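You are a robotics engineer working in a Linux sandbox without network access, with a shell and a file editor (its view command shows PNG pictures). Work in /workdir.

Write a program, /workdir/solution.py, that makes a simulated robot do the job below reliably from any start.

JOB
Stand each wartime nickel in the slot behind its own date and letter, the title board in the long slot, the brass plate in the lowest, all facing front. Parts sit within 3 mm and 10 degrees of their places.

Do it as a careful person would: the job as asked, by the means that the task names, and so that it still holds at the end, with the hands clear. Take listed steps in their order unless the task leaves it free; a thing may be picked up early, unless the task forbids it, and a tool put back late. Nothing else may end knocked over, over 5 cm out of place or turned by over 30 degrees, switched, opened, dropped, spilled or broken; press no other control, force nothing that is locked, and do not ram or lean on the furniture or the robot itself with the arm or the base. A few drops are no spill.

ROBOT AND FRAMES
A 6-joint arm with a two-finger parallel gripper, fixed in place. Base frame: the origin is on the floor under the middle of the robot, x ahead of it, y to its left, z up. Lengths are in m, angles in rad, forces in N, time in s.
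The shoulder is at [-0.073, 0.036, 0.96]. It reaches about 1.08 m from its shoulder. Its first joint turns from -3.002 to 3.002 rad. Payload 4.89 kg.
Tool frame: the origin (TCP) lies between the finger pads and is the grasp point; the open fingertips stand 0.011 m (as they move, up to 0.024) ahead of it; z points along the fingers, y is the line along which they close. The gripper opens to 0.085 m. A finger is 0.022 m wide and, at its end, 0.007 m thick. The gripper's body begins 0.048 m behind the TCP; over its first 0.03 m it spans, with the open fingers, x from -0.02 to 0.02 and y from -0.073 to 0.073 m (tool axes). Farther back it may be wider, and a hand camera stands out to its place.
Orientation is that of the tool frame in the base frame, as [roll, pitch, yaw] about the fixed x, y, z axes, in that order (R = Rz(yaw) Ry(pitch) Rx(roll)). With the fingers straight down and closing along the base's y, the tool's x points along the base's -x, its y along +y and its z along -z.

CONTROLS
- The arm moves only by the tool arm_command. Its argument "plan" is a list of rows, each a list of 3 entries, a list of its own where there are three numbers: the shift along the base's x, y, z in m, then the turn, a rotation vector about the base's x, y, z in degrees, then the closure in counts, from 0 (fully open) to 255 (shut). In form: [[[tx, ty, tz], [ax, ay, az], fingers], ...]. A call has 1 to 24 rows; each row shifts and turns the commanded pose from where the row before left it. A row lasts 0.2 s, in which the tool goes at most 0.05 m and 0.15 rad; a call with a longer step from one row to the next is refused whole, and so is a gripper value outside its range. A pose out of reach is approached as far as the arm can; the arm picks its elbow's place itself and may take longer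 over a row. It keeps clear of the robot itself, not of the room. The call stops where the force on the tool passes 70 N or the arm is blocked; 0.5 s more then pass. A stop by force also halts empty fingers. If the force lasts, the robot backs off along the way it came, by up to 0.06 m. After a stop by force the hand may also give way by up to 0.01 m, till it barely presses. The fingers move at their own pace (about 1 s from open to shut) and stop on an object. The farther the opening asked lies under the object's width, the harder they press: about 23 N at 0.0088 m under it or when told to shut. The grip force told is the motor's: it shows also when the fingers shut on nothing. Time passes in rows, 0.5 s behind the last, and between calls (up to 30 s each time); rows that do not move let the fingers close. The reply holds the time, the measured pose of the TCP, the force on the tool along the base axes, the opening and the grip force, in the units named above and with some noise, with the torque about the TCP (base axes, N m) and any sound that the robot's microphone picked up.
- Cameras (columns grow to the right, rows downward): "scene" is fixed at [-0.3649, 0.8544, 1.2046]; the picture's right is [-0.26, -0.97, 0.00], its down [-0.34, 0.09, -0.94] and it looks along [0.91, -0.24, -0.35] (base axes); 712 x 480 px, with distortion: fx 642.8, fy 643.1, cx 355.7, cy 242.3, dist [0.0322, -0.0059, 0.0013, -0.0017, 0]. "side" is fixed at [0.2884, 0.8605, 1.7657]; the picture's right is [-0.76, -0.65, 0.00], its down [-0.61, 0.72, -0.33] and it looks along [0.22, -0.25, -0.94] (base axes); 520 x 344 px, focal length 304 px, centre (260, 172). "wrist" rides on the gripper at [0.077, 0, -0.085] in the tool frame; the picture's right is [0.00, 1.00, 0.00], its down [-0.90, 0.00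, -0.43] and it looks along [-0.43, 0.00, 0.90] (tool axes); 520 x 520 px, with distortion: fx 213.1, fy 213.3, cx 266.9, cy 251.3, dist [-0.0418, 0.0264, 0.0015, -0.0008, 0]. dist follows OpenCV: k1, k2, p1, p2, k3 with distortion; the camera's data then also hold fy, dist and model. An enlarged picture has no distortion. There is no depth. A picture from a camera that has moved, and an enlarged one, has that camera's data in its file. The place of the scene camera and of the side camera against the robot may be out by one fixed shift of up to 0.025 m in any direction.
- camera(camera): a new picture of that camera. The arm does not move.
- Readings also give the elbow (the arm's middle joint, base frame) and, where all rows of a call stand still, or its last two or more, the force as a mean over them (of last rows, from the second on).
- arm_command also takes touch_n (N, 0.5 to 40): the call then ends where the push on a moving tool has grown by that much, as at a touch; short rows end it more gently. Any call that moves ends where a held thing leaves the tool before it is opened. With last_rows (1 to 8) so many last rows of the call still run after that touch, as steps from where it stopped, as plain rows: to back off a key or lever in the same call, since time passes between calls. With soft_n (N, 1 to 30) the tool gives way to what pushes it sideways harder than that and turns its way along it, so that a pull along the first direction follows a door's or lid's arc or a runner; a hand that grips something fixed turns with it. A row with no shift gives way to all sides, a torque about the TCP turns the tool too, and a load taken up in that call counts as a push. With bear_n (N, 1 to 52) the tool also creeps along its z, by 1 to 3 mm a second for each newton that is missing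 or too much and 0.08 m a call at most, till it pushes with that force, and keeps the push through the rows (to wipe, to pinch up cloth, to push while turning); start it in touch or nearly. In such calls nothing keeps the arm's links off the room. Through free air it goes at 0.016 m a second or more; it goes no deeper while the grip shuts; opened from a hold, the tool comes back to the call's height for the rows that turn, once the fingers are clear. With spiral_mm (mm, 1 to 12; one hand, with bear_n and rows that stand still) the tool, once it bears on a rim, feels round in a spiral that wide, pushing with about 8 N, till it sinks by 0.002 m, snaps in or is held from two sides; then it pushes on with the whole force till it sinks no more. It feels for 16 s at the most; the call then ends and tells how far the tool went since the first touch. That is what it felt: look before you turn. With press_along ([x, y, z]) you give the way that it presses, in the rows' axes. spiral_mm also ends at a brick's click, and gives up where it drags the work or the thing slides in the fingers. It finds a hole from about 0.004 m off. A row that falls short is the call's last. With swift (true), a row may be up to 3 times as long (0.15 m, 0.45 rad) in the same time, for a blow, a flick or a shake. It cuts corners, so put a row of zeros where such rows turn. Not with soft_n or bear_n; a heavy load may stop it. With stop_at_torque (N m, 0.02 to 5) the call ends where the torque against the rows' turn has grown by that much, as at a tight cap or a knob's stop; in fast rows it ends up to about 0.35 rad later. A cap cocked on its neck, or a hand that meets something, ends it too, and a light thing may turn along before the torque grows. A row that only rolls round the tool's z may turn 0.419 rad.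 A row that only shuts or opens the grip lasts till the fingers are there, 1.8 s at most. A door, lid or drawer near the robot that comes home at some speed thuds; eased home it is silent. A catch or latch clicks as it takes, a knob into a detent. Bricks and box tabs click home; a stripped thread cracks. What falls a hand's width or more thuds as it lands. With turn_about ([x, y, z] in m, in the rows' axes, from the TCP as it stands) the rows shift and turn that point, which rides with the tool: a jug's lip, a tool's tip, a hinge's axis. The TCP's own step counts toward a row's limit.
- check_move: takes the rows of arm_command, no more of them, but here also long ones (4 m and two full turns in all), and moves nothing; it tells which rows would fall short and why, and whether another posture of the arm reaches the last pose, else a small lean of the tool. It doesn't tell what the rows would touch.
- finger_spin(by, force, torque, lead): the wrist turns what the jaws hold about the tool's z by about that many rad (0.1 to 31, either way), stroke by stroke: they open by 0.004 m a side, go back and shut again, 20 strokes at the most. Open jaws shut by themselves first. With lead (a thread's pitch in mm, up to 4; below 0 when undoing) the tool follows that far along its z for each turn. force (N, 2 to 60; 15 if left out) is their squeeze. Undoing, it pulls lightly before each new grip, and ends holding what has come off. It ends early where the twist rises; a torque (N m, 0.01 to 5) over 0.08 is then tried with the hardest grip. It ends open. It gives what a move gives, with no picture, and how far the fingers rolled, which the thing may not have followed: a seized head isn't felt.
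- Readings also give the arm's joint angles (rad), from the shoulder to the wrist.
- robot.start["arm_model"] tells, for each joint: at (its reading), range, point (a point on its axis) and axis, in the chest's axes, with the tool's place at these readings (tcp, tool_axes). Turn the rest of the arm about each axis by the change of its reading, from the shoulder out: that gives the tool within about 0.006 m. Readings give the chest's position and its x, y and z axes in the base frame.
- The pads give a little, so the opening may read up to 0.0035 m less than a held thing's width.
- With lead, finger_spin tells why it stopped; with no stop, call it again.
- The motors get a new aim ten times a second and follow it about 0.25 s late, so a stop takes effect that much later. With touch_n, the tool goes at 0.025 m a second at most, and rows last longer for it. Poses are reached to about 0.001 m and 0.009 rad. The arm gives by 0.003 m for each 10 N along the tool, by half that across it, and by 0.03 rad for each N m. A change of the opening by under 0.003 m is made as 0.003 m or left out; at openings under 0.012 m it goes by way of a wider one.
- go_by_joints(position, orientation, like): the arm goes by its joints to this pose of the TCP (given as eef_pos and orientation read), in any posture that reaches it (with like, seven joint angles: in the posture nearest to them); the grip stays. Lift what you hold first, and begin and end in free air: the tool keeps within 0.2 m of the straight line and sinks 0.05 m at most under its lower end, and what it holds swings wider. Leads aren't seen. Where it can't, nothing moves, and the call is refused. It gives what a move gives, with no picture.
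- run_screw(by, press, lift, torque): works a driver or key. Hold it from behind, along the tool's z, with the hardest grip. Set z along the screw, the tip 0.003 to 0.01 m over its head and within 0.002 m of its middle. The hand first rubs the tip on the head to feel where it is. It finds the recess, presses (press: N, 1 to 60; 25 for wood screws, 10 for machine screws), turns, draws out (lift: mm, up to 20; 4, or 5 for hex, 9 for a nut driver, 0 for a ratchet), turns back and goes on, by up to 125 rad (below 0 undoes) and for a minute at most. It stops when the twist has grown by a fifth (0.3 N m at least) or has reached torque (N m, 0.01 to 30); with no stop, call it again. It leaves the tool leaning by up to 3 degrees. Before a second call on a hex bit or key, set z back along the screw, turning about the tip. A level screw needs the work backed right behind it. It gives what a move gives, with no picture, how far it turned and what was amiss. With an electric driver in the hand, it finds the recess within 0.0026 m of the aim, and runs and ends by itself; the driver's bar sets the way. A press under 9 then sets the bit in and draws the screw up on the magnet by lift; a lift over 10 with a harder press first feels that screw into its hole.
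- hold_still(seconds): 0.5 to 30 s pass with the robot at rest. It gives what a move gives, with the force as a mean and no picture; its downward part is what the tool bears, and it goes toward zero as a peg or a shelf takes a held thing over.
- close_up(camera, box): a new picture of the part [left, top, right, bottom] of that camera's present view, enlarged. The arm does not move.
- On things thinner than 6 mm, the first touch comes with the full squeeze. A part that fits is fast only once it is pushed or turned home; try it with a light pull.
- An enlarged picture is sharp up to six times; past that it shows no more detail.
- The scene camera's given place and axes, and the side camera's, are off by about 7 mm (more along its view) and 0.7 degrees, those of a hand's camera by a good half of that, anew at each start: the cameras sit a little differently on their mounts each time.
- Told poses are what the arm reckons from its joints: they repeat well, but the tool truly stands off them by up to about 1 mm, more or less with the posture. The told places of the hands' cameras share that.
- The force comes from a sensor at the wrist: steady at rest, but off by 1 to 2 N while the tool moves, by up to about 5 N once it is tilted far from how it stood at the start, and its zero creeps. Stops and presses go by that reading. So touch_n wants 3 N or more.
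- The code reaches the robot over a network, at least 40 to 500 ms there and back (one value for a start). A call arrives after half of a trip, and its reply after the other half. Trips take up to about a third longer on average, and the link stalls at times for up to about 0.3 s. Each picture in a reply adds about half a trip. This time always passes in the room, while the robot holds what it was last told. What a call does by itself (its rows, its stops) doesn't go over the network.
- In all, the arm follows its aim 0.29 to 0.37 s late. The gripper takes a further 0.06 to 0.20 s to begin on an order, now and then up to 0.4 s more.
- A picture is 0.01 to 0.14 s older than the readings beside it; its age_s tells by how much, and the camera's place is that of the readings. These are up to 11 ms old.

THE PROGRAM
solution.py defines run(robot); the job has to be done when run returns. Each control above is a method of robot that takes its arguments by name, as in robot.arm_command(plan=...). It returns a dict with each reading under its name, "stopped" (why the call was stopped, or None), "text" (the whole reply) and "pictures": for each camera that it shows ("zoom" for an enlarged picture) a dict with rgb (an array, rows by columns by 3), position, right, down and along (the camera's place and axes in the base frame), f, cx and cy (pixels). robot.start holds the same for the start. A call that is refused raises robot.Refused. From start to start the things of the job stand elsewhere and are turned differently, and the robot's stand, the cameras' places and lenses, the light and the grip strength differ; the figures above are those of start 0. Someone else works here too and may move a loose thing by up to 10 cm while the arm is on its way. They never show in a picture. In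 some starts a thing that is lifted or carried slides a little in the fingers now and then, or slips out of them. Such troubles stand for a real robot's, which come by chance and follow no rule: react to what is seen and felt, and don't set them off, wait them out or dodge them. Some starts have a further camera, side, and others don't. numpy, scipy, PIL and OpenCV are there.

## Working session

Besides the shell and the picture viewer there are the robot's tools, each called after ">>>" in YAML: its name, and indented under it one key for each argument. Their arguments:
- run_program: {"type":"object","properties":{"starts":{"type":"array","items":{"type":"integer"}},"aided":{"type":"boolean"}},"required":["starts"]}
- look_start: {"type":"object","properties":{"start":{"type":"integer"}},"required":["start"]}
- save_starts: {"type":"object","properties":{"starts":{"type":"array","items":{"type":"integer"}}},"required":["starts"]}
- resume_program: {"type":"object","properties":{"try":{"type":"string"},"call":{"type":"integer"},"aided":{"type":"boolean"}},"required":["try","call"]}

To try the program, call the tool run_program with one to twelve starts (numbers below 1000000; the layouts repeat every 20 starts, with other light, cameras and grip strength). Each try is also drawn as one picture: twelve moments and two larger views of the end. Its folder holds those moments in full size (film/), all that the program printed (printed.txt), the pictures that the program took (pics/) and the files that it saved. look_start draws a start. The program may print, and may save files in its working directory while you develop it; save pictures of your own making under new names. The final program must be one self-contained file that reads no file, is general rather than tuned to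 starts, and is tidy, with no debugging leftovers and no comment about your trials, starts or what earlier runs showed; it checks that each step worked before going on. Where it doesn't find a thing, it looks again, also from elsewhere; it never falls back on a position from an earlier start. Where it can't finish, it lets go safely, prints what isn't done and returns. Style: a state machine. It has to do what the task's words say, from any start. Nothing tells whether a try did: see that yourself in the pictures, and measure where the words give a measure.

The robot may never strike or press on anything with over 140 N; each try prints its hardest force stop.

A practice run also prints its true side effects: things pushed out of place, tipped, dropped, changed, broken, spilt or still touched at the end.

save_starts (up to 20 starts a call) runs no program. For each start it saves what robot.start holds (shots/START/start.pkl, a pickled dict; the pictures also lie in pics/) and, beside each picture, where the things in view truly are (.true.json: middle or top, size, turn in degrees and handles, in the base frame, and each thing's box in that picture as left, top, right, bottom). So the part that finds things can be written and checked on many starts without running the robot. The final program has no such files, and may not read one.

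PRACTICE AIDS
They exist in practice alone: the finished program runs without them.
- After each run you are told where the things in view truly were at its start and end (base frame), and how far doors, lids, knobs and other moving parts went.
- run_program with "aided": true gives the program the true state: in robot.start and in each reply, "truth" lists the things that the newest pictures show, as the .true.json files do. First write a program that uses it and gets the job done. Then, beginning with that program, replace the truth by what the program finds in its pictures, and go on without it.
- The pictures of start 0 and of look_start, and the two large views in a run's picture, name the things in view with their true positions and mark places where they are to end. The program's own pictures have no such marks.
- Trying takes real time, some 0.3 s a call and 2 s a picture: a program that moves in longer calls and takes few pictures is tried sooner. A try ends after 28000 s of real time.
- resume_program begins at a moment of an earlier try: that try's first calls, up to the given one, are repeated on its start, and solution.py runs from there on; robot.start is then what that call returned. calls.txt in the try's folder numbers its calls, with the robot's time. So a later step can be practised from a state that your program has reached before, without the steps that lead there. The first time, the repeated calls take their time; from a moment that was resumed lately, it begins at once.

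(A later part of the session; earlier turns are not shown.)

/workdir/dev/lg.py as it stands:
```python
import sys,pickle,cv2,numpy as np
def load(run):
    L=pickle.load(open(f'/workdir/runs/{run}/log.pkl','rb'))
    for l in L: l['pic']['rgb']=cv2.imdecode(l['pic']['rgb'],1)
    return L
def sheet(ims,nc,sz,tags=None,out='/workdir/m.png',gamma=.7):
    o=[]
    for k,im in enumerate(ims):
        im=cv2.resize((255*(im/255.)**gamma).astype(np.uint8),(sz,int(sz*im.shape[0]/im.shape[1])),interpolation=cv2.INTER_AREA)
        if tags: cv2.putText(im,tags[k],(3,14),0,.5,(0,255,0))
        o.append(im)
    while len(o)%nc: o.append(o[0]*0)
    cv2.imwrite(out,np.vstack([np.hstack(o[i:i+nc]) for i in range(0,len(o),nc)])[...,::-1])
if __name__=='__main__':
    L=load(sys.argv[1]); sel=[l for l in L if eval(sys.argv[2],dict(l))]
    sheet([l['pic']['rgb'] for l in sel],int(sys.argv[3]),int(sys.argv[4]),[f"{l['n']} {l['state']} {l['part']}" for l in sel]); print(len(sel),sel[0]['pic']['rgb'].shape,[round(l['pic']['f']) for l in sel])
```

```bash
cd /workdir && cut -c1-230 runs/012_start5/dev.txt
```

```text
[0-2 t6 c1.5] find_stand   err[ 0.4 -2.9 -5.5] yaw-0.4 tilt0/0 [439.4 599.9 754.4] -46.42
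[2-14 t36 c4.4] calibrate  mount[-1.9  5.3 -3.4  4.8  8.6 -8.9] table 0.7603 err[ 0.3 -2.   0.3] yaw0.2 tilt0/0 [439.9 600.3 760.3] -45.76
[14-22 t64 c6.8] survey  missing []
[22-24 t74 c0.2] sight_part 1945 D err[ 0.6 -2.6  0.2] yaw0.3 tilt0/0
[24-35 t96 c0.3] take 1945 D F cost=0.0 z=[ 0.  0. -1.] tilt=0 spare=186 w=0.0063
[36-38 t102 c0.4] sight_slot 1945 D  err[ 0.8 -1.9  0.3] yaw0.3 tilt0/0 [440.3 600.  760.3] -45.75
    push 12N gap 3.5 at[-0.4  0.8  3.5] rot[ 0.2  0.2 -0. ] [0.3, -0.1, 12.1] [0.03, 0.1, 0.0]
[38-47 t121 c0.1] insert 1945 D 
[47-49 t125 c0.3] sight_slot 1945 D  err[ 0.7 -1.8  0.3] yaw0.2 tilt0/0 [440.2 600.1 760.3] -45.76
    push 12N gap 3.3 at[0.5 0.6 3.3] rot[-0.2  0.2 -0.2] [0.7, 1.5, 12.0] [-0.1, 0.12, 0.01]
[49-58 t144 c0.1] insert 1945 D 
    push 19N gap 3.5 at[-0.1 -5.6  3.5] rot[ 0.9  0.2 -0.1] [0.3, -0.1, 19.4] [-0.06, 0.18, 0.01]
    push 12N gap 3.2 at[-0.2  0.6  3.2] rot[-2.1  0.2 -0.1] [0.2, 0.0, 13.2] [-0.01, 0.11, -0.02]
    push 12N gap 3.3 at[3.9 0.  3.3] rot[-0.1  0.2 -0.2] [0.4, 0.6, 11.7] [-0.08, 0.03, -0.02]
    push 12N gap 3.1 at[-5.   0.2  3.1] rot[-0.3  0.5  0.3] [1.0, 0.4, 11.0] [-0.28, -0.07, -0.01]
    push 12N gap 3.2 at[7.1 0.4 3.2] rot[-0.6  0.2 -0.2] [-1.7, 2.5, 12.0] [-0.16, 0.14, -0.02]
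    push 12N gap 3.2 at[-6.9 -0.1  3.2] rot[0.2 0.5 0.3] [1.2, 0.4, 10.9] [-0.19, -0.05, -0.01]
    push 12N gap 3.4 at[1.2 2.2 3.4] rot[-1.3  0.3 -0. ] [-0.1, -1.0, 11.0] [-0.16, 0.26, -0.02]
    push 12N gap 12.3 at[ 0.2 -4.5 12.3] rot[-0.2  0.3 -0. ] [-0.1, 0.8, 12.9] [-0.08, 0.02, -0.01]
    push 12N gap 3.5 at[-1.2  0.1  3.5] rot[-1.   1.7  0.2] [1.5, 0.8, 11.6] [-0.37, -0.22, 0.0]
[58-114 t242 c0.8] feel_about 1945 D 
    noted 1945 D placed=True seen1 [ 0.4 -0.  -0.9] [-0.   0.1 -0. ] err[-0.6 -0.4 -0.6] yaw1.0 tilt0/0
[116-118 t248 c0.4] verify 1945 D 
[118-120 t254 c0.1] sight_part 1945 P err[-0.3 -1.6  0.3] yaw1.0 tilt0/0
[120-128 t270 c0.2] take 1945 P F cost=0.0 z=[ 0.  0. -1.] tilt=1 spare=250 w=0.0063
[129-131 t277 c0.3] sight_slot 1945 P  err[ 0.9 -1.1  0.5] yaw1.0 tilt0/0 [439.  600.5 760.5] -45.04
    push 12N gap 3.2 at[0.2 0.7 3.2] rot[-0.  -0.2  0.2] [0.8, 1.6, 10.6] [-0.08, 0.05, -0.01]
[131-138 t294 c0.1] insert 1945 P 
[138-140 t299 c0.2] sight_slot 1945 P  err[ 0.7 -1.   0.7] yaw0.9 tilt0/0 [438.9 600.7 760.7] -45.06
    push 12N gap 2.8 at[-0.   0.4  2.8] rot[ 0.4 -0.2 -0.6] [1.2, 1.1, 11.5] [-0.06, 0.14, 0.01]
[140-149 t318 c0.1] insert 1945 P 
    push 19N gap 11.9 at[ 0.7 -9.9 11.9] rot[-0.6 -0.1  0.3] [0.3, 0.2, 19.2] [-0.13, 0.19, -0.02]
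    push 12N gap 2.1 at[-0.8  1.3  2.1] rot[-1.4 -0.2 -0.3] [-0.9, 0.2, 12.8] [0.02, 0.12, -0.03]
[149-163 t342 c0.3] feel_about 1945 P 
    noted 1945 P placed=True seen1 [ 0.6 -0.  -0.8] [-0.2 -0.2  0.2] err[-0.5 -0.8 -0.6] yaw0.8 tilt0/0
[165-167 t348 c0.9] verify 1945 P 
[167-169 t354 c0.1] sight_part 1945 S err[-0.4 -1.1  0.2] yaw1.0 tilt0/0
[169-181 t376 c0.2] take 1945 S F cost=0.0 z=[ 0.  0. -1.] tilt=0 spare=86 w=0.0063
   STOP 183 sight_slot stopped in row 7: the held thing left the tool; the commanded pose is now the measured one [306.1 769.8 946.9] [0.4, 1.4, 0.2]
   TEXT 183 heard: thud
[182-183 t379 c0.1] sight_slot 1945 S  err[0.2 0.  0.5] yaw0.6 tilt0/0 [437.2 601.7 760.5] -45.42
[183-183 t379 c0.0] lose 1945 S 
[183-183 t379 c0.0] choose 1945 S 1945 S
    outline 0.57 [215.3 806.6 779.6]
    outline 0.57 [215.9 808.1 779.7]
    noted 1945 S placed=False seen0 at[215.9 808.1 779.7] up-1.00 err[ 1.1 -0.2 -1.5] yaw0.3 tilt88/90
[183-200 t421 c8.6] search 1945 S 
[200-202 t436 c0.2] sight_part 1942 P err[-0.3 -1.6  0.3] yaw1.0 tilt0/0
[202-212 t460 c0.3] take 1942 P F cost=0.0 z=[ 0.  0. -1.] tilt=0 spare=198 w=0.0063
[213-215 t466 c0.5] sight_slot 1942 P  err[ 0.7 -0.4  0.3] yaw0.6 tilt0/0 [437.2 601.2 760.3] -45.42
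    push 12N gap -0.2 at[-1.   0.9 -0.2] rot[ 0.1  0.2 -0.2] [-0.5, -1.1, 12.2] [-0.2, 0.09, -0.01]
[215-220 t481 c0.1] insert 1942 P 
    noted 1942 P placed=True seen1 [ 0.5 -0.  -1.1] [-0.  -0.2  0.2] err[ 0.3 -0.7 -0.7] yaw0.7 tilt0/0
[222-224 t488 c0.4] verify 1942 P 
[224-228 t500 c0.2] sight_part 1942 S 
[228-245 t549 c8.1] survey 1942 S missing []
[245-247 t561 c0.2] sight_part 1942 S err[ 0.4 -2.   0.4] yaw1.1 tilt5/7
[247-256 t582 c0.2] take 1942 S F cost=0.0 z=[ 0.  0. -1.] tilt=5 spare=169 w=0.0063
[257-259 t588 c0.4] sight_slot 1942 S  err[ 0.5 -0.7  0.5] yaw0.6 tilt0/0 [436.9 601.  760.5] -45.44
    push 12N gap -0.5 at[-0.3  1.1 -0.5] rot[-0.3 -0.2  0.1] [-0.3, 1.3, 12.9] [-0.14, 0.05, -0.01]
[259-267 t606 c0.1] insert 1942 S 
    noted 1942 S placed=True seen1 [ 0.6 -0.1 -1.1] [-0.  -0.3  0.3] err[-1.  -0.4 -0.9] yaw-0.2 tilt1/0
[269-271 t613 c0.4] verify 1942 S 
[271-271 t613 c0.0] sight_part 1945 S err[-1.7 -0.2 -0.9] yaw0.3 tilt88/90
    outline 0.62 [213.6 805.9 779.9]
    noted 1945 S placed=False seen0 at[213.6 805.9 779.9] up-1.00 err[ 1.5 -0.1 -1.5] yaw0.5 tilt89/90
[271-279 t633 c2.8] search 1945 S 
[279-281 t645 c0.1] sight_part 1943 P err[ 0.2 -1.7  0.3] yaw0.3 tilt0/0
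[281-292 t671 c0.2] take 1943 P F cost=0.0 z=[ 0.  0. -1.] tilt=0 spare=263 w=0.0063
[293-295 t677 c0.5] sight_slot 1943 P  err[ 0.6 -0.8  0.4] yaw0.5 tilt0/0 [436.9 600.9 760.4] -45.49
    push 12N gap -0.5 at[-1.1 -0.1 -0.5] rot[ 0.8  0.  -0.1] [1.9, 0.9, 9.3] [0.01, 0.3, -0.02]
[295-303 t696 c0.1] insert 1943 P 
    noted 1943 P placed=True seen1 [ 0.4 -0.  -0.9] [-0.2  0.   0.2] err[-0.2 -0.1 -0.5] yaw0.8 tilt0/0
[305-307 t702 c0.4] verify 1943 P 
[307-309 t710 c0.1] sight_part 1943 D err[-1.  -1.5  0.3] yaw0.3 tilt0/0
[309-316 t725 c0.1] take 1943 D F cost=0.0 z=[ 0.  0. -1.] tilt=0 spare=46 w=0.0063
[317-319 t732 c0.4] sight_slot 1943 D  err[ 0.6 -1.4  0.4] yaw0.5 tilt0/0 [436.5 600.6 760.4] -45.46
    push 12N gap 2.6 at[-0.9  0.3  2.6] rot[ 0.2  0.1 -0. ] [0.2, 1.1, 11.9] [-0.22, 0.02, -0.02]
[319-328 t754 c0.1] insert 1943 D 
[328-330 t759 c0.4] sight_slot 1943 D  err[ 0.5 -1.3  0.4] yaw0.5 tilt0/0 [436.5 600.8 760.4] -45.47
    push 12N gap 2.5 at[-0.8  0.8  2.5] rot[-1.1 -0.1 -0.4] [0.0, 1.7, 10.6] [0.06, 0.13, 0.0]
[330-337 t777 c0.1] insert 1943 D 
    noted 1943 D placed=True seen1 [-0.9 -0.  -0.9] [-0.2  0.1  0.2] err[-0.4 -0.5 -0.5] yaw0.7 tilt0/0
[339-341 t784 c0.2] verify 1943 D 
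[341-343 t792 c0.1] sight_part 1943 S err[-0.6 -1.7  0.3] yaw0.3 tilt0/0
[343-351 t808 c0.1] take 1943 S F cost=0.0 z=[ 0.  0. -1.] tilt=1 spare=125 w=0.0063
[352-354 t814 c0.2] sight_slot 1943 S  err[ 0.6 -0.1  0.5] yaw0.6 tilt0/0 [437.4 601.5 760.5] -45.39
    push 12N gap -0.4 at[-0.9  1.1 -0.4] rot[-0.4 -0.5  0.1] [-1.0, -1.6, 12.2] [0.06, 0.26, 0.02]
[354-362 t832 c0.1] insert 1943 S 
    noted 1943 S placed=True seen1 [ 0.5 -0.1 -0.9] [-0.2 -0.3  0.3] err[-0.2 -0.3 -0.6] yaw-0.1 tilt0/0
[364-366 t838 c0.3] verify 1943 S 
[366-368 t847 c0.2] sight_part 1944 P err[-0.2 -1.6  0.3] yaw0.4 tilt0/0
[368-378 t866 c0.1] take 1944 P F cost=0.0 z=[ 0.  0. -1.] tilt=0 spare=198 w=0.0063
[379-381 t872 c0.4] sight_slot 1944 P  err[ 0.9 -0.2  0.4] yaw0.6 tilt0/0 [437.5 601.1 760.4] -45.44
    push 12N gap 5.3 at[-0.8  0.4  5.3] rot[0.4 0.1 0.1] [1.1, 0.8, 10.1] [-0.08, 0.18, 0.01]
[381-390 t892 c0.1] insert 1944 P 
[390-392 t896 c0.2] sight_slot 1944 P  err[ 0.6 -0.8  0.4] yaw0.6 tilt0/0 [436.9 601.  760.4] -45.43
    push 12N gap 9.3 at[-0.3  0.9  9.3] rot[-0.4  0.1  0.1] [1.1, 0.3, 12.2] [-0.07, 0.12, -0.01]
[392-401 t916 c0.1] insert 1944 P 
    push 19N gap 9.2 at[-0.1 -1.   9.2] rot[-3.4 -0.2  0.1] [4.1, 4.4, 17.4] [0.36, 0.07, -0.01]
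    push 12N gap 9.1 at[-0.3 -0.9  9.1] rot[-1.3 -0.1 -0.3] [1.5, -0.1, 11.6] [0.02, 0.23, -0.01]
    push 12N gap 9.5 at[-0.8 -1.2  9.6] rot[-0.1 -1.4  0.3] [-0.4, 1.6, 12.6] [0.3, 0.36, 0.0]
    push 12N gap 9.2 at[-0.9 -1.6  9.2] rot[ 0.6  0.2 -0.1] [0.0, -0.4, 12.0] [-0.29, -0.04, 0.01]
    push 12N gap 9.0 at[ 5.9 -0.3  9. ] rot[-0.1 -0.1  0.3] [0.7, 0.2, 10.2] [0.0, 0.03, -0.01]
    push 12N gap 9.6 at[-5.9 -0.3  9.6] rot[-0.1  1.2 -0.1] [1.5, -0.7, 11.9] [-0.3, -0.18, 0.01]
    push 12N gap 9.1 at[1.2 1.5 9.1] rot[-0.6  0.6  0.1] [0.4, -0.1, 11.4] [-0.19, -0.1, 0.0]
    push 12N gap 9.0 at[0.8 1.5 9. ] rot[-2.8  0.2 -0.2] [2.8, 1.4, 11.1] [0.05, -0.07, 0.04]
    push 12N gap 9.4 at[ 8.2 -0.9  9.4] rot[-0.  -1.4 -0.2] [-0.9, 0.7, 11.8] [0.24, 0.41, 0.02]
    push 12N gap 9.7 at[-7.6  0.1  9.7] rot[-0.3 -0.5 -0.1] [1.2, -0.6, 10.7] [0.09, 0.17, 0.01]
[401-459 t1017 c0.5] feel_about 1944 P 
[459-464 t1033 c0.0] put_back 1944 P 
    outline 0.57 [681.7 366.8 797.6]
    noted 1944 P placed=False seen1 at[681.6 366.8 797.5] up-0.01 err[-0.  -0.5  0.5] yaw0.8 tilt12/11
[464-473 t1052 c3.7] search 1944 P 
[473-473 t1052 c0.0] sight_part 1944 P err[-0.  -0.5  0.5] yaw0.8 tilt12/11
[473-481 t1078 c0.1] take 1944 P F cost=0.0 z=[ 0.  0. -1.] tilt=12 spare=205 w=0.0063
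[482-484 t1085 c0.3] sight_slot 1944 P  err[ 0.2 -1.4  0.3] yaw1.0 tilt0/0 [433.2 601.8 760.3] -45.04
    push 12N gap -0.4 at[-0.   0.9 -0.4] rot[ 0.  -0.3 -0.3] [0.6, 0.4, 12.5] [-0.02, 0.11, 0.02]
[484-491 t1102 c0.1] insert 1944 P 
    noted 1944 P placed=True seen1 [ 0.3 -0.1 -1. ] [ 0.  -0.2  0.1] err[-0.  -1.5 -0.8] yaw0.1 tilt0/0
[493-495 t1108 c0.4] verify 1944 P 
[495-497 t1115 c0.2] sight_part 1944 D err[-0.4 -2.4  0.2] yaw0.3 tilt0/0
[497-510 t1142 c0.2] take 1944 D F cost=0.0 z=[ 0.  0. -1.] tilt=0 spare=103 w=0.0063
[511-513 t1148 c0.2] sight_slot 1944 D  err[ 0.2 -1.7  0.3] yaw0.9 tilt0/0 [432.9 601.6 760.3] -45.05
    push 12N gap -0.3 at[-0.5  0.4 -0.3] rot[ 0.2 -0.1 -0.2] [-0.2, 0.5, 12.0] [0.1, 0.16, 0.01]
[513-521 t1166 c0.0] insert 1944 D 
    noted 1944 D placed=True seen1 [ 0.2 -0.1 -1. ] [ 0.1 -0.1  0.3] err[-0.2 -0.5 -0.7] yaw0.3 tilt0/0
[523-525 t1172 c0.4] verify 1944 D 
[525-525 t1172 c0.0] sight_part 1945 S err[-1.3 -0.  -1. ] yaw0.5 tilt89/90
    outline 0.65 [212.3 804.5 779.3]
    noted 1945 S placed=False seen0 at[212.3 804.5 779.3] up-1.00 err[ 0.5 -0.6 -1.4] yaw0.0 tilt88/90
[525-533 t1191 c3.9] search 1945 S 
[533-533 t1191 c0.0] sight_part 1945 S err[ 0.5 -0.6 -1.4] yaw0.0 tilt88/90
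[533-539 t1224 c1.8] take 1945 S C cost=8.8 z=[-0.5 -0.9 -0. ] tilt=29 spare=192 w=0.0502
[540-543 t1235 c1.6] sight_slot 1945 S  err[ 0.4 -1.5  0.3] yaw0.9 tilt0/0 [433.3 601.7 760.3] -45.06
    push 7N gap 8.8 at[9.5 0.6 0.5] rot[-0.2 -0.2  2. ] [1.7, -0.1, 6.3] [-0.12, 0.2, 0.08]
[543-552 t1254 c0.1] insert 1945 S 
[552-554 t1259 c1.5] sight_slot 1945 S  err[ 0.3 -1.9  0.2] yaw0.9 tilt0/0 [432.9 601.4 760.2] -45.06
    push 7N gap 9.2 at[9.6 0.6 0.1] rot[-0.5 -0.1  0.9] [2.2, 0.2, 5.4] [-0.12, 0.18, 0.07]
[554-563 t1279 c0.1] insert 1945 S 
    push 11N gap 9.3 at[ 9.7  6.  -0.2] rot[ 0.  -0.1  1.1] [1.8, -0.4, 10.5] [0.02, 0.18, 0.07]
    push 7N gap 8.9 at[ 9.1  0.7 -0.4] rot[0.1 0.2 0.5] [1.5, 0.2, 6.7] [-0.12, 0.11, 0.02]
    push 7N gap 9.2 at[ 9.5 -1.7 -0.5] rot[ 0.2 -0.1  0.7] [1.7, 0.1, 7.4] [-0.08, 0.12, 0.03]
    push 7N gap 0.9 at[0.8 2.6 0.3] rot[-0.1 -0.1 -0.3] [2.3, 0.5, 7.8] [-0.08, 0.2, 0.05]
[563-588 t1324 c0.1] feel_about 1945 S 
    noted 1945 S placed=False seen1 [ 1.9  0.  -1.3] [127.2   0.3 127.3] err[-1.   1.2  1.6] yaw45.3 tilt90/90
[590-593 t1335 c0.1] verify 1945 S 
[593-593 t1335 c0.0] sight_part 1945 S err[-1.   1.2  1.6] yaw45.3 tilt90/90
[593-606 t1361 c0.1] take 1945 S F cost=0.3 z=[-0.7  0.  -0.7] tilt=45 spare=170 w=0.0063
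[607-610 t1370 c0.2] sight_slot 1945 S  err[ 0.4 -1.6  0.5] yaw1.0 tilt0/0 [433.1 601.6 760.5] -45.04
    push 12N gap 0.8 at[-0.6 -0.   0.8] rot[ 0.3 -0.  -0.1] [-3.8, 0.6, 12.2] [-0.27, -0.32, -0.17]
[610-618 t1388 c0.0] insert 1945 S 
    noted 1945 S placed=True seen1 [-0.2 -0.1 -1.3] [-0.2 -0.4  0.4] err[-0.5 -1.  -0.7] yaw0.4 tilt0/0
[620-622 t1395 c0.2] verify 1945 S 
[622-624 t1398 c0.1] sight_part 1944 S err[-0.5 -1.5  0.3] yaw0.6 tilt0/0
[624-636 t1419 c0.1] take 1944 S F cost=0.0 z=[ 0.  0. -1.] tilt=0 spare=268 w=0.0063
[637-639 t1425 c0.3] sight_slot 1944 S  err[ 0.3 -1.6  0.4] yaw0.9 tilt0/0 [433.1 601.6 760.4] -45.05
    push 12N gap -0.7 at[-0.5 -0.3 -0.7] rot[ 0.2 -0.2 -0.4] [2.2, -0.5, 10.2] [0.0, 0.14, 0.02]
[639-647 t1443 c0.0] insert 1944 S 
    noted 1944 S placed=True seen1 [-0.8 -0.1 -1.8] [-0.  -0.   0.2] err[-0.1 -0.3 -1.2] yaw0.1 tilt0/0
[649-651 t1450 c0.2] verify 1944 S 
[651-653 t1453 c0.1] sight_part title board err[-0.1 -0.6 -0.8] yaw0.6 tilt0/0
[653-654 t1456 c0.0] take title board 
[654-656 t1458 c0.1] sight_part title board err[ 0.  -0.5 -0.7] yaw0.6 tilt0/0
[656-667 t1481 c0.1] take title board F cost=0.0 z=[ 0.  0. -1.] tilt=0 spare=127 w=0.0059
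[668-670 t1488 c0.2] sight_slot title board  err[ 0.3 -1.4  0.3] yaw1.0 tilt0/0 [433.3 601.7 760.3] -45.01
    push 12N gap 4.8 at[3.7 0.6 4.8] rot[ 0.2  1.4 -0.3] [-1.0, 1.5, 6.1] [-0.29, -0.16, 0.02]
[670-679 t1508 c0.0] insert title board 
[679-681 t1512 c0.2] sight_slot title board  err[ 0.5 -1.2  0.3] yaw1.0 tilt0/0 [433.5 601.7 760.3] -45.02
    push 12N gap 6.9 at[2.4 0.5 6.9] rot[-0.2  1.2 -0.4] [2.2, 0.2, 11.3] [0.05, 0.04, 0.03]
[681-688 t1530 c0.0] insert title board 
    push 19N gap 15.6 at[-1.  -5.3 15.6] rot[-0.  -0.3  0.2] [-0.3, 0.4, 19.8] [-0.18, -0.02, 0.02]
    push 12N gap -2.5 at[ 0.2  0.7 -2.5] rot[-0.4  0.2 -0.3] [0.7, 1.1, 11.4] [-0.05, 0.07, 0.01]
[688-699 t1549 c0.1] feel_about title board 
    noted title board placed=True seen1 [ 0.3  0.2 -1.4] [-0.1 -0.   0.1] err[-0.4 -1.  -1.8] yaw0.1 tilt0/0
[701-703 t1556 c0.2] verify title board 
[703-707 t1562 c0.1] sight_part brass plate 
[707-709 t1567 c0.5] survey brass plate missing []
[709-713 t1573 c0.2] sight_part brass plate 
[713-724 t1602 c2.9] survey brass plate missing []
[724-728 t1609 c0.1] sight_part brass plate 
   TEXT 748 out of reach, approached as far as the arm can: row 6 (row 6: the arm would meet the robot's body; short by 0.013 m and 0.017 rad)
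[728-749 t1664 c7.4] survey brass plate missing ['brass plate']
[749-749 t1664 c0.0] choose brass plate brass plate
    outline 0.63 [301.4 853.9 775.5]
    noted brass plate placed=False seen0 at[301.4 853.9 775.5] up-0.10 err[-1.1 -3.3 -6.2] yaw0.7 tilt6/9
[749-757 t1681 c4.0] search brass plate 
[757-757 t1681 c0.0] sight_part brass plate err[-1.1 -3.3 -6.2] yaw0.7 tilt6/9
[757-764 t1706 c0.1] take brass plate F cost=4.0 z=[ 0.  0. -1.] tilt=6 spare=61 w=0.004
[765-767 t1713 c0.4] sight_slot brass plate  err[ 0.3 -1.3  0.3] yaw1.0 tilt0/0 [433.2 601.8 760.3] -45.01
   STOP 769 insert stopped in row 9: the held thing left the tool; the commanded pose is now the measured one [370.9 540.7 881.6] [0.9, 0.3, 0.6]
[767-769 t1722 c0.0] insert brass plate 
[769-769 t1722 c0.0] lose brass plate 
[769-769 t1722 c0.0] choose brass plate brass plate
    outline 0.61 [365.4 543.7 783.7]
    noted brass plate placed=False seen0 [-6.9 -1.4  3.3] [ 0.9 17.8 -0.4] err[-0.1 -2.  -0.3] yaw-0.3 tilt18/7
[769-777 t1738 c6.0] search brass plate 
[777-777 t1738 c0.0] sight_part brass plate err[-0.1 -2.  -0.3] yaw-0.3 tilt18/7
[777-788 t1771 c0.4] take brass plate F cost=4.3 z=[ 0.1  0.  -1. ] tilt=10 spare=313 w=0.004
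[789-791 t1778 c0.3] sight_slot brass plate  err[ 0.2 -1.8  0.2] yaw1.0 tilt0/0 [432.8 601.5 760.2] -45.01
   STOP 793 insert stopped in row 6: the held thing left the tool; the commanded pose is now the measured one [363.9 548.6 911.2] [1.4, 0.7, 0.2]
   TEXT 793 heard: thud
[791-793 t1786 c0.1] insert brass plate 
[793-793 t1786 c0.0] lose brass plate 
[793-793 t1786 c0.0] choose brass plate brass plate
    outline 0.68 [373.4 537.7 785.2]
    noted brass plate placed=False seen0 [3.1 0.5 4.8] [ 2.1 -4.4  1.4] err[ 0.5 -1.3  1.2] yaw1.3 tilt5/7
[793-801 t1801 c4.5] search brass plate 
[801-801 t1801 c0.0] sight_part brass plate err[ 0.5 -1.3  1.2] yaw1.3 tilt5/7
[801-813 t1832 c0.2] take brass plate E cost=0.0 z=[ 0.  0. -1.] tilt=5 spare=306 w=0.0703
[814-816 t1836 c0.4] sight_slot brass plate  err[-0.  -1.4  0.3] yaw1.0 tilt0/0 [433.  601.9 760.3] -45.02
    push 12N gap 4.4 at[-0.4  0.4  4.5] rot[-1.  -3.7  0.3] [-1.2, 3.3, 10.3] [-0.27, 0.0, 0.06]
[816-825 t1858 c0.1] insert brass plate 
[825-827 t1861 c0.4] sight_slot brass plate  err[ 0.2 -1.3  0.3] yaw1.0 tilt0/0 [433.2 601.8 760.3] -45.01
    push 12N gap 5.1 at[-0.4  0.   5.1] rot[-0.1 -2.7  0.2] [-0.1, 1.5, 10.1] [-0.31, -0.18, 0.04]
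[827-833 t1878 c0.1] insert brass plate 
    push 19N gap 6.8 at[ 1.1 -5.1  6.8] rot[ 0.2  0.2 -0.3] [0.7, 1.3, 17.6] [-0.13, 0.14, 0.02]
    push 12N gap -1.2 at[-1.2  1.  -1.2] rot[-0.7  0.3  0.3] [0.6, 0.3, 11.6] [-0.09, 0.12, 0.04]
[833-845 t1899 c0.2] feel_about brass plate 
[847-853 t1912 c0.7] verify brass plate 
[853-853 t1912 c0.0] choose brass plate brass plate
    outline 0.58 [382.9 537.2 788.6]
    noted brass plate placed=False seen0 at[382.9 537.2 788.6] up-0.34 err[11.5  8.1  5.7] yaw1.5 tilt20/0
[853-861 t1928 c5.0] search brass plate 
[861-861 t1928 c0.0] sight_part brass plate err[11.5  8.1  5.7] yaw1.5 tilt20/0
[861-869 t1954 c0.2] take brass plate 
[869-869 t1954 c0.0] sight_part brass plate err[11.5  8.1  5.7] yaw1.5 tilt20/0
    outline 0.66 [371.9 540.9 782.4]
    noted brass plate placed=False seen0 at[371.9 540.9 782.4] up0.08 err[ 0.7 -1.   2.3] yaw0.8 tilt5/7
[869-878 t1975 c5.1] search brass plate 
[878-878 t1975 c0.0] sight_part brass plate err[ 0.7 -1.   2.3] yaw0.8 tilt5/7
[878-891 t2008 c0.3] take brass plate E cost=0.0 z=[ 0.   0.1 -1. ] tilt=4 spare=311 w=0.07
[892-894 t2012 c0.4] sight_slot brass plate  err[ 0.3 -1.4  0.5] yaw1.0 tilt0/0 [433.3 601.7 760.5] -45.02
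    push 12N gap 1.5 at[-0.9  0.6  1.5] rot[ 0.  -1.9 -0.5] [1.4, 0.7, 11.7] [-0.05, 0.05, 0.0]
[894-902 t2032 c0.1] insert brass plate 
[904-910 t2044 c0.8] verify brass plate 
[910-910 t2044 c0.0] choose brass plate brass plate
    outline 0.71 [370.1 540.3 781.7]
    noted brass plate placed=False seen0 [-0.5  0.2  1.3] [2.1 1.  0.1] err[-0.1 -1.1  1.7] yaw0.1 tilt2/0
[910-919 t2065 c5.6] search brass plate 
[919-919 t2065 c0.0] sight_part brass plate err[-0.1 -1.1  1.7] yaw0.1 tilt2/0
[919-932 t2098 c0.3] take brass plate E cost=0.0 z=[ 0.  0. -1.] tilt=2 spare=311 w=0.07
[933-935 t2103 c0.5] sight_slot brass plate  err[ 0.1 -1.5  0.4] yaw1.0 tilt0/0 [433.  601.8 760.4] -45.02
    push 12N gap 1.2 at[-1.1  0.6  1.2] rot[-0.5  0.5 -0.1] [0.1, 0.2, 12.2] [-0.05, 0.05, 0.01]
[935-943 t2122 c0.1] insert brass plate 
[945-951 t2135 c0.8] verify brass plate 
[951-951 t2135 c0.0] choose brass plate brass plate
    outline 0.69 [370.1 540.3 782.8]
    noted brass plate placed=False seen0 at[370.1 540.3 782.8] up-0.05 err[-0.3 -0.9  2.9] yaw-0.1 tilt4/0
[951-959 t2149 c6.0] search brass plate 
[959-959 t2149 c0.0] sight_part brass plate err[-0.3 -0.9  2.9] yaw-0.1 tilt4/0
[959-962 t2168 c0.1] take brass plate 
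[962-962 t2168 c0.0] sight_part brass plate err[-0.3 -0.9  2.9] yaw-0.1 tilt4/0
    outline 0.70 [370.5 540.4 780.9]
    noted brass plate placed=False seen0 [-0.3  0.6  0.3] [1.  1.5 0.3] err[ 0.1 -0.8  0.9] yaw0.3 tilt1/0
[962-970 t2182 c2.6] search brass plate 
[970-970 t2182 c0.0] sight_part brass plate err[ 0.1 -0.8  0.9] yaw0.3 tilt1/0
[970-978 t2206 c0.1] take brass plate E cost=0.0 z=[ 0.  -0.1 -1. ] tilt=7 spare=274 w=0.07
[979-981 t2211 c0.4] sight_slot brass plate  err[ 0.2 -1.5  0.3] yaw1.0 tilt0/0 [433.1 601.7 760.3] -45.01
    push 12N gap 4.9 at[-0.5  0.2  4.9] rot[ 0.3 -3.5  0. ] [0.0, 1.0, 10.8] [-0.24, -0.05, -0.01]
[981-988 t2230 c0.1] insert brass plate 
[988-990 t2233 c0.4] sight_slot brass plate  err[-0.1 -1.3  0.2] yaw1.0 tilt0/0 [433.  602.  760.2] -45.00
    push 12N gap 0.2 at[-0.9  0.2  0.2] rot[-0.4  1.3  0. ] [0.8, 1.0, 12.6] [-0.01, 0.13, 0.04]
[990-998 t2252 c0.1] insert brass plate 
[1000-1006 t2266 c0.9] verify brass plate 
[1006-1006 t2266 c0.0] choose brass plate brass plate
    outline 0.70 [370.4 540.5 781.5]
    noted brass plate placed=False seen0 [-0.3  0.5  0.9] [ 2.   1.2 -0.2] err[-0.1 -0.7  1.5] yaw0.8 tilt2/0
[1006-1014 t2278 c6.4] search brass plate 
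[1014-1014 t2278 c0.0] sight_part brass plate err[-0.1 -0.7  1.5] yaw0.8 tilt2/0
[1014-1015 t2291 c0.2] take brass plate 
[1015-1015 t2291 c0.0] sight_part brass plate err[-0.1 -0.7  1.5] yaw0.8 tilt2/0
    outline 0.59 [372.2 542.2 777.4]
    noted brass plate placed=False seen0 at[372.2 542.2 777.4] up-0.10 err[ 0.2  1.4 -2.8] yaw4.4 tilt6/0
[1015-1023 t2306 c5.4] search brass plate 
[1023-1023 t2306 c0.0] sight_part brass plate err[ 0.2  1.4 -2.8] yaw4.4 tilt6/0
[1023-1033 t2336 c0.2] take brass plate C cost=7.5 z=[ 0.   0.5 -0.9] tilt=36 spare=444 w=0.07
   STOP 1035 sight_slot stopped in row 6: the held thing left the tool; the commanded pose is now the measured one [373.1 541.7 954.5] [0.9, 0.4, 1.3]
   TEXT 1035 heard: thud
[1034-1035 t2339 c0.1] sight_slot brass plate  err[-0.6 -1.9  0.4] yaw1.0 tilt0/0 [432.3 601.9 760.4] -45.01
[1035-1035 t2339 c0.0] lose brass plate 
[1035-1035 t2339 c0.0] choose brass plate brass plate
    outline 0.31 [384.7 472.6 783. ]
    outline 0.52 [301.  854.4 762.7]
    noted brass plate placed=False seen0 at[301.  854.4 762.7] up-0.02 err[-545.5  561.1  717.3] yaw-40.4 tilt4/90
[1035-1054 t2388 c11.0] search brass plate 
[1054-1054 t2388 c12.9] choose brass plate brass plate
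    outline 0.52 [301.1 852.5 769.2]
    noted brass plate placed=False seen0 at[301.1 852.5 769.2] up-0.01 err[-701.9  606.8  522.6] yaw-32.8 tilt24/90
[1054-1062 t2424 c4.8] search brass plate 
[1062-1062 t2424 c0.0] choose brass plate brass plate
    noted 1942 P placed=True seen1 [-0.8 -0.  -2. ] [-0.1 -0.2  0.2] err[-0.9 -1.9 -1.8] yaw0.2 tilt0/0
    noted 1942 S placed=True seen1 [-0.1 -0.  -1.6] [-0.1 -0.7  0.2] err[-0.1 -1.3 -1.1] yaw0.2 tilt1/0
    noted 1943 P placed=True seen1 [ 0. -0. -1.] [-0.1  0.3  0. ] err[ 0.8 -1.3 -0.1] yaw0.9 tilt0/0
    noted 1943 D placed=True seen1 [ 0.6 -0.  -1. ] [-0.1  0.  -0. ] err[ 1.4 -0.7  0.1] yaw0.9 tilt0/0
    noted 1943 S placed=True seen1 [-0.2 -0.  -1. ] [-0.1 -0.1  0. ] err[-0.3 -1.9 -0.8] yaw-0.0 tilt0/0
    noted 1944 P placed=True seen1 [ 0.1 -0.  -1.5] [-0.1 -0.2  0. ] err[ 0.  -1.3 -1. ] yaw-0.0 tilt1/0
    noted 1944 D placed=True seen1 [ 0.5 -0.  -1.5] [-0.  -0.5  0. ] err[ 0.5 -0.7 -0.8] yaw-0.0 tilt1/0
    noted 1944 S placed=True seen1 [ 1.4 -0.  -1.7] [-0.1 -0.3 -0.1] err[ 1.4 -0.  -0.6] yaw-0.1 tilt1/0
    noted 1945 P placed=True seen1 [-0.2 -0.  -1.1] [-0.1  0.   0. ] err[-0.7 -1.3 -0.8] yaw1.0 tilt0/0
    noted 1945 D placed=True seen1 [ 0.1 -0.  -1. ] [-0.  -0.1  0. ] err[-0.3 -0.7 -0.5] yaw1.0 tilt0/0
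    noted 1945 S placed=True seen1 [ 0.9  0.  -0.7] [-0.1 -0.4  0.1] err[-0.1 -0.7  0.1] yaw0.1 tilt1/0
    noted title board placed=True seen1 [ 0.2  0.1 -0.9] [ 0.1 -0.1  0. ] err[-0.9 -0.8 -0.9] yaw-0.1 tilt0/0
[1062-1064 t2432 c1.0] inspect title board 
[1064-1064 t2432 c0.0] choose title board title board
[1064-1065 t2435 c0.0] finish title board 
```

```bash
cd /workdir && python3 dev/lg.py 012_start5 "part=='brass plate' and state in ('verify','sight_part') and n<960" 4 380 && cp m.png m5.png && python3 dev/lg.py 012_start6 "part=='brass plate' and n<520 and state in ('verify','sight_part','search')" 4 380; cut -c1-200 runs/012_start4/dev.txt | grep -v "sight_part\|sight_slot"
```

```text
15 (520, 520, 3) [970, 982, 750, 938, 712, 900, 784, 347, 764, 784, 347, 764, 790, 350, 770]
9 (520, 520, 3) [1032, 590, 584, 322, 339, 386, 430, 583, 577]
[0-2 t5 c1.2] find_stand   err[ 3.5  0.3 -2.6] yaw0.2 tilt0/0 [489.4 617.4 757.4] -51.80
[2-14 t34 c3.9] calibrate  mount[ 4.4 -0.6 -3.1 -3.4 -1.  -2.8] table 0.7602 err[-0.5  0.4  0.2] yaw0.4 tilt0/0 [487.  620.6 760.2] -51.60
[14-22 t61 c8.3] survey  missing []
[24-33 t86 c0.1] take 1945 D F cost=0.0 z=[ 0.  0. -1.] tilt=0 spare=123 w=0.0065
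    push 12N gap 0.1 at[-0.3 -0.4  0.1] rot[ 0.2  0.  -0.2] [0.4, 0.7, 11.4] [0.07, 0.1, 0.01]
[36-44 t107 c0.1] insert 1945 D 
    noted 1945 D placed=True seen1 [-0.1  0.  -0.3] [-0.1 -0.1  0.1] err[-0.4  0.2 -0.1] yaw0.5 tilt0/0
[46-48 t113 c0.4] verify 1945 D 
[50-62 t139 c0.2] take 1945 P F cost=0.0 z=[ 0.  0. -1.] tilt=0 spare=187 w=0.0065
    push 12N gap -0.2 at[ 0.1 -0.2 -0.2] rot[-0.3 -0.1  0.1] [0.4, 0.5, 11.1] [-0.04, 0.02, 0.0]
[65-72 t162 c0.1] insert 1945 P 
    noted 1945 P placed=True seen1 [ 0.5  0.  -0.6] [-0.2 -0.2  0.2] err[-0.6  0.2 -0.4] yaw0.5 tilt0/0
[74-76 t168 c0.3] verify 1945 P 
[78-87 t190 c0.1] take 1945 S F cost=0.0 z=[ 0.  0. -1.] tilt=0 spare=25 w=0.0065
    push 12N gap -0.3 at[-0.3 -0.8 -0.3] rot[ 0.4 -0.1 -0.2] [0.4, -0.6, 11.4] [-0.02, -0.01, 0.01]
[90-98 t213 c0.1] insert 1945 S 
    noted 1945 S placed=True seen1 [ 0.2  0.  -0.4] [-0.3 -0.1  0. ] err[-0.4  0.5 -0.3] yaw0.4 tilt0/0
[100-102 t219 c0.5] verify 1945 S 
[104-112 t239 c0.3] take 1942 P F cost=0.0 z=[ 0.  0. -1.] tilt=0 spare=168 w=0.0065
    push 12N gap -0.0 at[-0.7  0.1 -0. ] rot[-0.2 -0.2 -0. ] [-0.1, 0.2, 10.8] [-0.11, 0.01, -0.01]
[115-119 t259 c0.1] insert 1942 P 
    noted 1942 P placed=True seen1 [ 0.5  0.  -0.5] [-0.1 -0.2  0.2] err[-0.7  0.6 -0.2] yaw0.5 tilt0/0
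[121-123 t265 c0.3] verify 1942 P 
[125-131 t283 c0.1] take 1942 S F cost=0.0 z=[ 0.  0. -1.] tilt=0 spare=74 w=0.0065
    push 12N gap 0.1 at[-0.2 -0.8  0.1] rot[-0.3  0.1 -0.3] [-1.3, 0.4, 11.5] [-0.13, -0.08, 0.01]
[134-140 t306 c0.1] insert 1942 S 
    noted 1942 S placed=True seen1 [ 0.5 -0.  -1.2] [-0.  -0.   0.1] err[-1.   1.4 -1. ] yaw0.5 tilt0/0
[142-144 t312 c0.3] verify 1942 S 
[146-158 t337 c0.3] take 1943 P F cost=0.0 z=[ 0.  0. -1.] tilt=0 spare=214 w=0.0065
    push 12N gap 0.7 at[-0.7 -1.2  0.7] rot[-0.1 -0.1 -0.2] [0.5, 2.4, -1.7] [0.0, -0.07, -0.03]
[161-167 t360 c0.1] insert 1943 P 
    noted 1943 P placed=True seen1 [ 0.5 -0.1 -1.3] [-0.1  0.1  0.1] err[-0.5  1.1 -1.2] yaw0.5 tilt0/0
[169-171 t366 c0.4] verify 1943 P 
[173-178 t384 c0.1] take 1943 D F cost=0.0 z=[-0.3  0.  -1. ] tilt=15 spare=16 w=0.0065
    push 12N gap -0.3 at[-0.7 -0.6 -0.3] rot[-0.3  0.2  0.2] [-0.1, 1.5, 11.2] [-0.08, 0.1, 0.04]
[181-189 t410 c0.1] insert 1943 D 
    noted 1943 D placed=True seen1 [ 0.5 -0.1 -0.7] [-0.1 -0.2  0.3] err[-0.6  1.2 -0.8] yaw-0.3 tilt0/0
[191-193 t416 c0.4] verify 1943 D 
[195-206 t439 c0.2] take 1943 S F cost=0.0 z=[ 0.  0. -1.] tilt=1 spare=65 w=0.0065
    push 12N gap 9.9 at[-0.1  0.1  9.9] rot[ 0.5 -0.4 -0.3] [-1.4, 0.1, 10.7] [0.04, -0.02, 0.0]
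[209-218 t466 c0.1] insert 1943 S 
    push 12N gap 9.8 at[-0.2 -0.2  9.8] rot[ 0.2 -0.3 -0.2] [-0.5, 0.2, 12.0] [-0.09, -0.08, 0.02]
[220-229 t490 c0.1] insert 1943 S 
    push 19N gap 10.0 at[-0.3 -2.1 10. ] rot[-2.4 -0.3 -0.3] [1.1, 1.1, 18.6] [0.08, -0.25, 0.08]
    push 12N gap 9.7 at[-0.2 -1.9  9.7] rot[-0.6 -0.2 -0.2] [-0.2, 0.7, 12.2] [-0.28, -0.01, 0.04]
    push 12N gap 9.7 at[ 0.3 -2.2  9.7] rot[ 0.9 -1.8 -0.1] [-2.3, -1.7, 12.6] [-0.06, 0.22, 0.08]
    push 12N gap 9.5 at[-0.2 -1.8  9.5] rot[ 0.6  0.  -0.1] [-1.1, -0.7, 12.6] [-0.45, -0.1, 0.05]
    push 12N gap 10.6 at[ 5.7 -0.6 10.6] rot[-0.5  0.8 -0. ] [-1.4, 1.5, 11.5] [-0.25, -0.24, 0.01]
    push 12N gap 10.3 at[-4.8 -0.3 10.3] rot[-0.1  0.1 -0.2] [1.1, -0.9, 10.7] [-0.02, 0.04, 0.0]
    push 12N gap 8.7 at[1.6 0.5 8.7] rot[ 0.8 -1.4 -0. ] [-2.6, -0.9, 11.1] [0.03, 0.29, -0.06]
    push 12N gap 8.3 at[ 0.1 -2.2  8.3] rot[-0.8  0.2  0.6] [1.8, 3.1, 11.6] [-0.24, -0.35, -0.08]
    push 12N gap 9.5 at[10.1 -0.6  9.5] rot[-1.1  0.3  0.1] [-1.5, 2.3, 11.4] [-0.31, -0.18, 0.04]
    push 12N gap 7.8 at[-6.9 -0.3  7.9] rot[-0.2  3.9  0.1] [1.5, -2.4, 11.8] [-0.25, -0.28, 0.01]
[229-291 t593 c0.7] feel_about 1943 S 
[291-295 t604 c0.0] put_back 1943 S 
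    noted 1943 S placed=False seen2 at[339.2 804.9 797.3] up0.02 err[0.2 0.  0.2] yaw0.1 tilt12/11
[295-303 t619 c1.2] search 1943 S 
[303-312 t640 c0.2] take 1943 S F cost=0.0 z=[ 0.  0. -1.] tilt=12 spare=32 w=0.0065
    push 12N gap 0.1 at[-0.1 -0.   0.1] rot[ 0.1 -0.5 -0.2] [-0.1, 1.6, 11.0] [-0.03, -0.12, 0.01]
[316-323 t674 c0.1] insert 1943 S 
    noted 1943 S placed=True seen1 [ 0.5  0.  -0.4] [-0.4 -0.1  0. ] err[-0.4  0.5 -0.5] yaw0.2 tilt0/0
[325-327 t680 c0.4] verify 1943 S 
[329-340 t708 c0.2] take 1944 P F cost=0.0 z=[ 0.  0. -1.] tilt=0 spare=151 w=0.0065
    push 12N gap 0.0 at[ 0.  -0.6  0. ] rot[-0.5  0.3  0.1] [-2.1, -0.8, 11.9] [-0.16, -0.14, 0.01]
[343-348 t728 c0.1] insert 1944 P 
    noted 1944 P placed=True seen1 [ 0.5 -0.  -1. ] [-0.1 -0.3  0.2] err[-0.9  0.6 -1. ] yaw0.4 tilt0/0
[350-352 t734 c0.4] verify 1944 P 
[354-355 t741 c0.1] take 1944 D 
[357-367 t766 c0.2] take 1944 D F cost=0.0 z=[ 0.  0. -1.] tilt=0 spare=23 w=0.0065
    push 12N gap -0.4 at[-0.4 -0.8 -0.4] rot[ 0.2  0.3 -0. ] [-2.7, -1.2, 14.9] [-0.03, 0.2, 0.07]
[370-375 t785 c0.0] insert 1944 D 
    noted 1944 D placed=True seen1 [ 0.4 -0.  -0.6] [-0.  -0.2  0.2] err[-0.2  1.3 -0.5] yaw0.4 tilt0/0
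[377-379 t791 c0.3] verify 1944 D 
[381-391 t817 c0.2] take 1944 S F cost=0.0 z=[ 0.  0. -1.] tilt=0 spare=232 w=0.0065
    push 12N gap -0.5 at[-0.  -1.2 -0.5] rot[ 0.2 -0.1  0.3] [-0.9, 1.3, 12.0] [0.06, -0.01, 0.01]
[394-400 t839 c0.0] insert 1944 S 
    noted 1944 S placed=True seen1 [ 0.3 -0.1 -1. ] [-0.1 -0.2  0.4] err[-0.4  0.7 -0.8] yaw0.5 tilt0/0
[402-404 t845 c0.3] verify 1944 S 
[406-414 t863 c0.1] take title board F cost=0.0 z=[ 0.  0. -1.] tilt=0 spare=77 w=0.0061
    push 12N gap 1.1 at[-1.9 -0.6  1.1] rot[-0.4 -0.5 -0.1] [0.9, -3.1, 5.1] [0.05, -0.08, 0.04]
[417-425 t887 c0.1] insert title board 
    noted title board placed=True seen1 [-0.4  0.2 -1.3] [-0.3  0.   0.1] err[-0.7  1.4 -1.7] yaw0.3 tilt0/0
[427-429 t893 c0.4] verify title board 
[431-443 t921 c0.1] take brass plate E cost=0.0 z=[ 0.   0.3 -1. ] tilt=15 spare=23 w=0.07
    push 12N gap -0.7 at[-0.3  0.1 -0.7] rot[-0.3  0.5  0. ] [0.6, -0.4, 11.8] [0.0, 0.02, 0.02]
[446-454 t945 c0.1] insert brass plate 
[456-460 t954 c0.6] verify brass plate 
[460-460 t954 c0.0] choose brass plate brass plate
    outline 0.71 [414.2 568.8 781.9]
    noted brass plate placed=False seen0 [-0.5 -0.2  2. ] [1.7 0.4 0.3] err[-0.5  0.7  1.9] yaw0.5 tilt2/0
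[460-469 t974 c4.5] search brass plate 
[469-482 t1005 c0.1] take brass plate E cost=0.0 z=[ 0.  0. -1.] tilt=2 spare=263 w=0.07
    push 12N gap 1.7 at[0.2 0.6 1.7] rot[0.3 0.3 0. ] [-0.5, 0.6, 10.4] [-0.18, -0.07, 0.03]
[485-490 t1024 c0.1] insert brass plate 
[492-496 t1034 c0.6] verify brass plate 
[496-496 t1034 c0.0] choose brass plate brass plate
    outline 0.69 [414.2 568.8 781.4]
    noted brass plate placed=False seen0 [-0.5 -0.2  1.5] [ 0.4 -0.3 -0. ] err[-0.5  0.6  1.4] yaw0.2 tilt1/0
[496-504 t1048 c2.2] search brass plate 
[504-514 t1072 c0.1] take brass plate E cost=0.0 z=[ 0.  0. -1.] tilt=0 spare=254 w=0.07
    push 12N gap 0.7 at[-0.2 -0.4  0.7] rot[ 0.3 -0.2  0.4] [-1.9, -0.1, 10.4] [0.0, -0.18, 0.0]
[517-525 t1095 c0.0] insert brass plate 
[527-531 t1104 c0.5] verify brass plate 
[531-531 t1104 c0.0] choose brass plate brass plate
    outline 0.70 [414.  568.4 779.8]
    noted brass plate placed=False seen0 [-0.2 -0.9 -0.3] [-1.7 -0.   0.5] err[-0.3  0.2 -0.2] yaw0.7 tilt2/0
[531-540 t1128 c4.7] search brass plate 
[540-553 t1160 c0.2] take brass plate E cost=0.0 z=[ 0.  0. -1.] tilt=2 spare=244 w=0.07
   TEXT 555 heard: thud
[555-555 t1163 c0.0] lose brass plate 
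[555-555 t1163 c0.0] choose brass plate brass plate
    outline 0.89 [420.3 572.8 782.7]
    noted brass plate placed=False seen1 at[420.9 573.1 782.7] up0.61 err[-0.3  1.3  0.6] yaw-0.2 tilt38/39
[555-564 t1182 c4.6] search brass plate 
[564-573 t1209 c0.2] take brass plate C cost=8.8 z=[ 0.   0.5 -0.9] tilt=8 spare=213 w=0.07
    push 7N gap 0.4 at[-0.4 -0.8  0.8] rot[ 1.4 -0.3 -0. ] [-1.3, -1.4, 6.9] [0.01, -0.05, 0.0]
[576-582 t1229 c0.1] insert brass plate 
    noted brass plate placed=True seen1 [ 0.5  0.5 -1.4] [0.2 0.7 0.9] err[ 0.4  1.7 -1.3] yaw0.1 tilt1/0
[584-586 t1235 c0.3] verify brass plate 
[586-586 t1235 c0.0] choose brass plate brass plate
    noted 1942 P placed=True seen1 [-0.4 -0.  -1.7] [-0.1 -0.1  0.2] err[-0.3  0.9 -1.7] yaw0.3 tilt0/0
    noted 1942 S placed=True seen1 [ 0.1 -0.  -1.7] [-0.1 -0.1  0. ] err[ 0.5  0.5 -1.4] yaw0.2 tilt0/0
    noted 1943 P placed=True seen1 [ 0.5 -0.  -1.2] [-0.2  0.1 -0.1] err[ 0.5  0.7 -0.6] yaw0.1 tilt0/0
    noted 1943 D placed=True seen1 [ 0.7 -0.  -0.9] [-0.1 -0.   0. ] err[0.9 1.7 0.1] yaw0.1 tilt0/0
    noted 1943 S placed=True seen1 [ 0.2  0.  -0.5] [-0.1 -0.1 -0. ] err[ 0.3  0.5 -0.6] yaw0.1 tilt0/0
    noted 1944 P placed=True seen1 [ 0.4 -0.  -1.4] [-0.1 -0.4  0.1] err[ 0.1  0.7 -1.1] yaw0.2 tilt1/0
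    noted 1944 D placed=True seen1 [ 0.6  0.  -0.8] [-0.1 -0.4  0.1] err[ 0.5  1.7 -0.2] yaw0.2 tilt1/0
    noted 1944 S placed=True seen1 [ 1.1  0.  -1.4] [-0.1 -0.4  0.1] err[ 1.4  1.3 -0.5] yaw0.3 tilt1/0
    noted 1945 P placed=True seen1 [-0.1 -0.  -1.1] [-0.1 -0.   0. ] err[-0.6  1.2 -1.1] yaw0.2 tilt0/0
    noted 1945 D placed=True seen1 [ 0.2 -0.  -1.1] [-0.  -0.1  0. ] err[ 0.7  1.6 -0.7] yaw0.2 tilt0/0
    noted 1945 S placed=True seen1 [ 0.4 -0.  -1.1] [-0.1  0.2  0. ] err[ 0.5  1.8 -0.4] yaw0.2 tilt0/0
    noted title board placed=True seen1 [-0.4  0.1 -1. ] [-0.   0.   0.1] err[-0.6  1.1 -1.2] yaw0.2 tilt0/0
    noted brass plate placed=True seen1 [ 0.5  0.5 -1.3] [0.2 0.6 0.8] err[ 0.5  1.4 -1.1] yaw-0.0 tilt0/0
[586-590 t1241 c0.8] inspect brass plate 
[590-590 t1241 c0.0] choose brass plate brass plate
[590-591 t1243 c0.0] finish brass plate 
```

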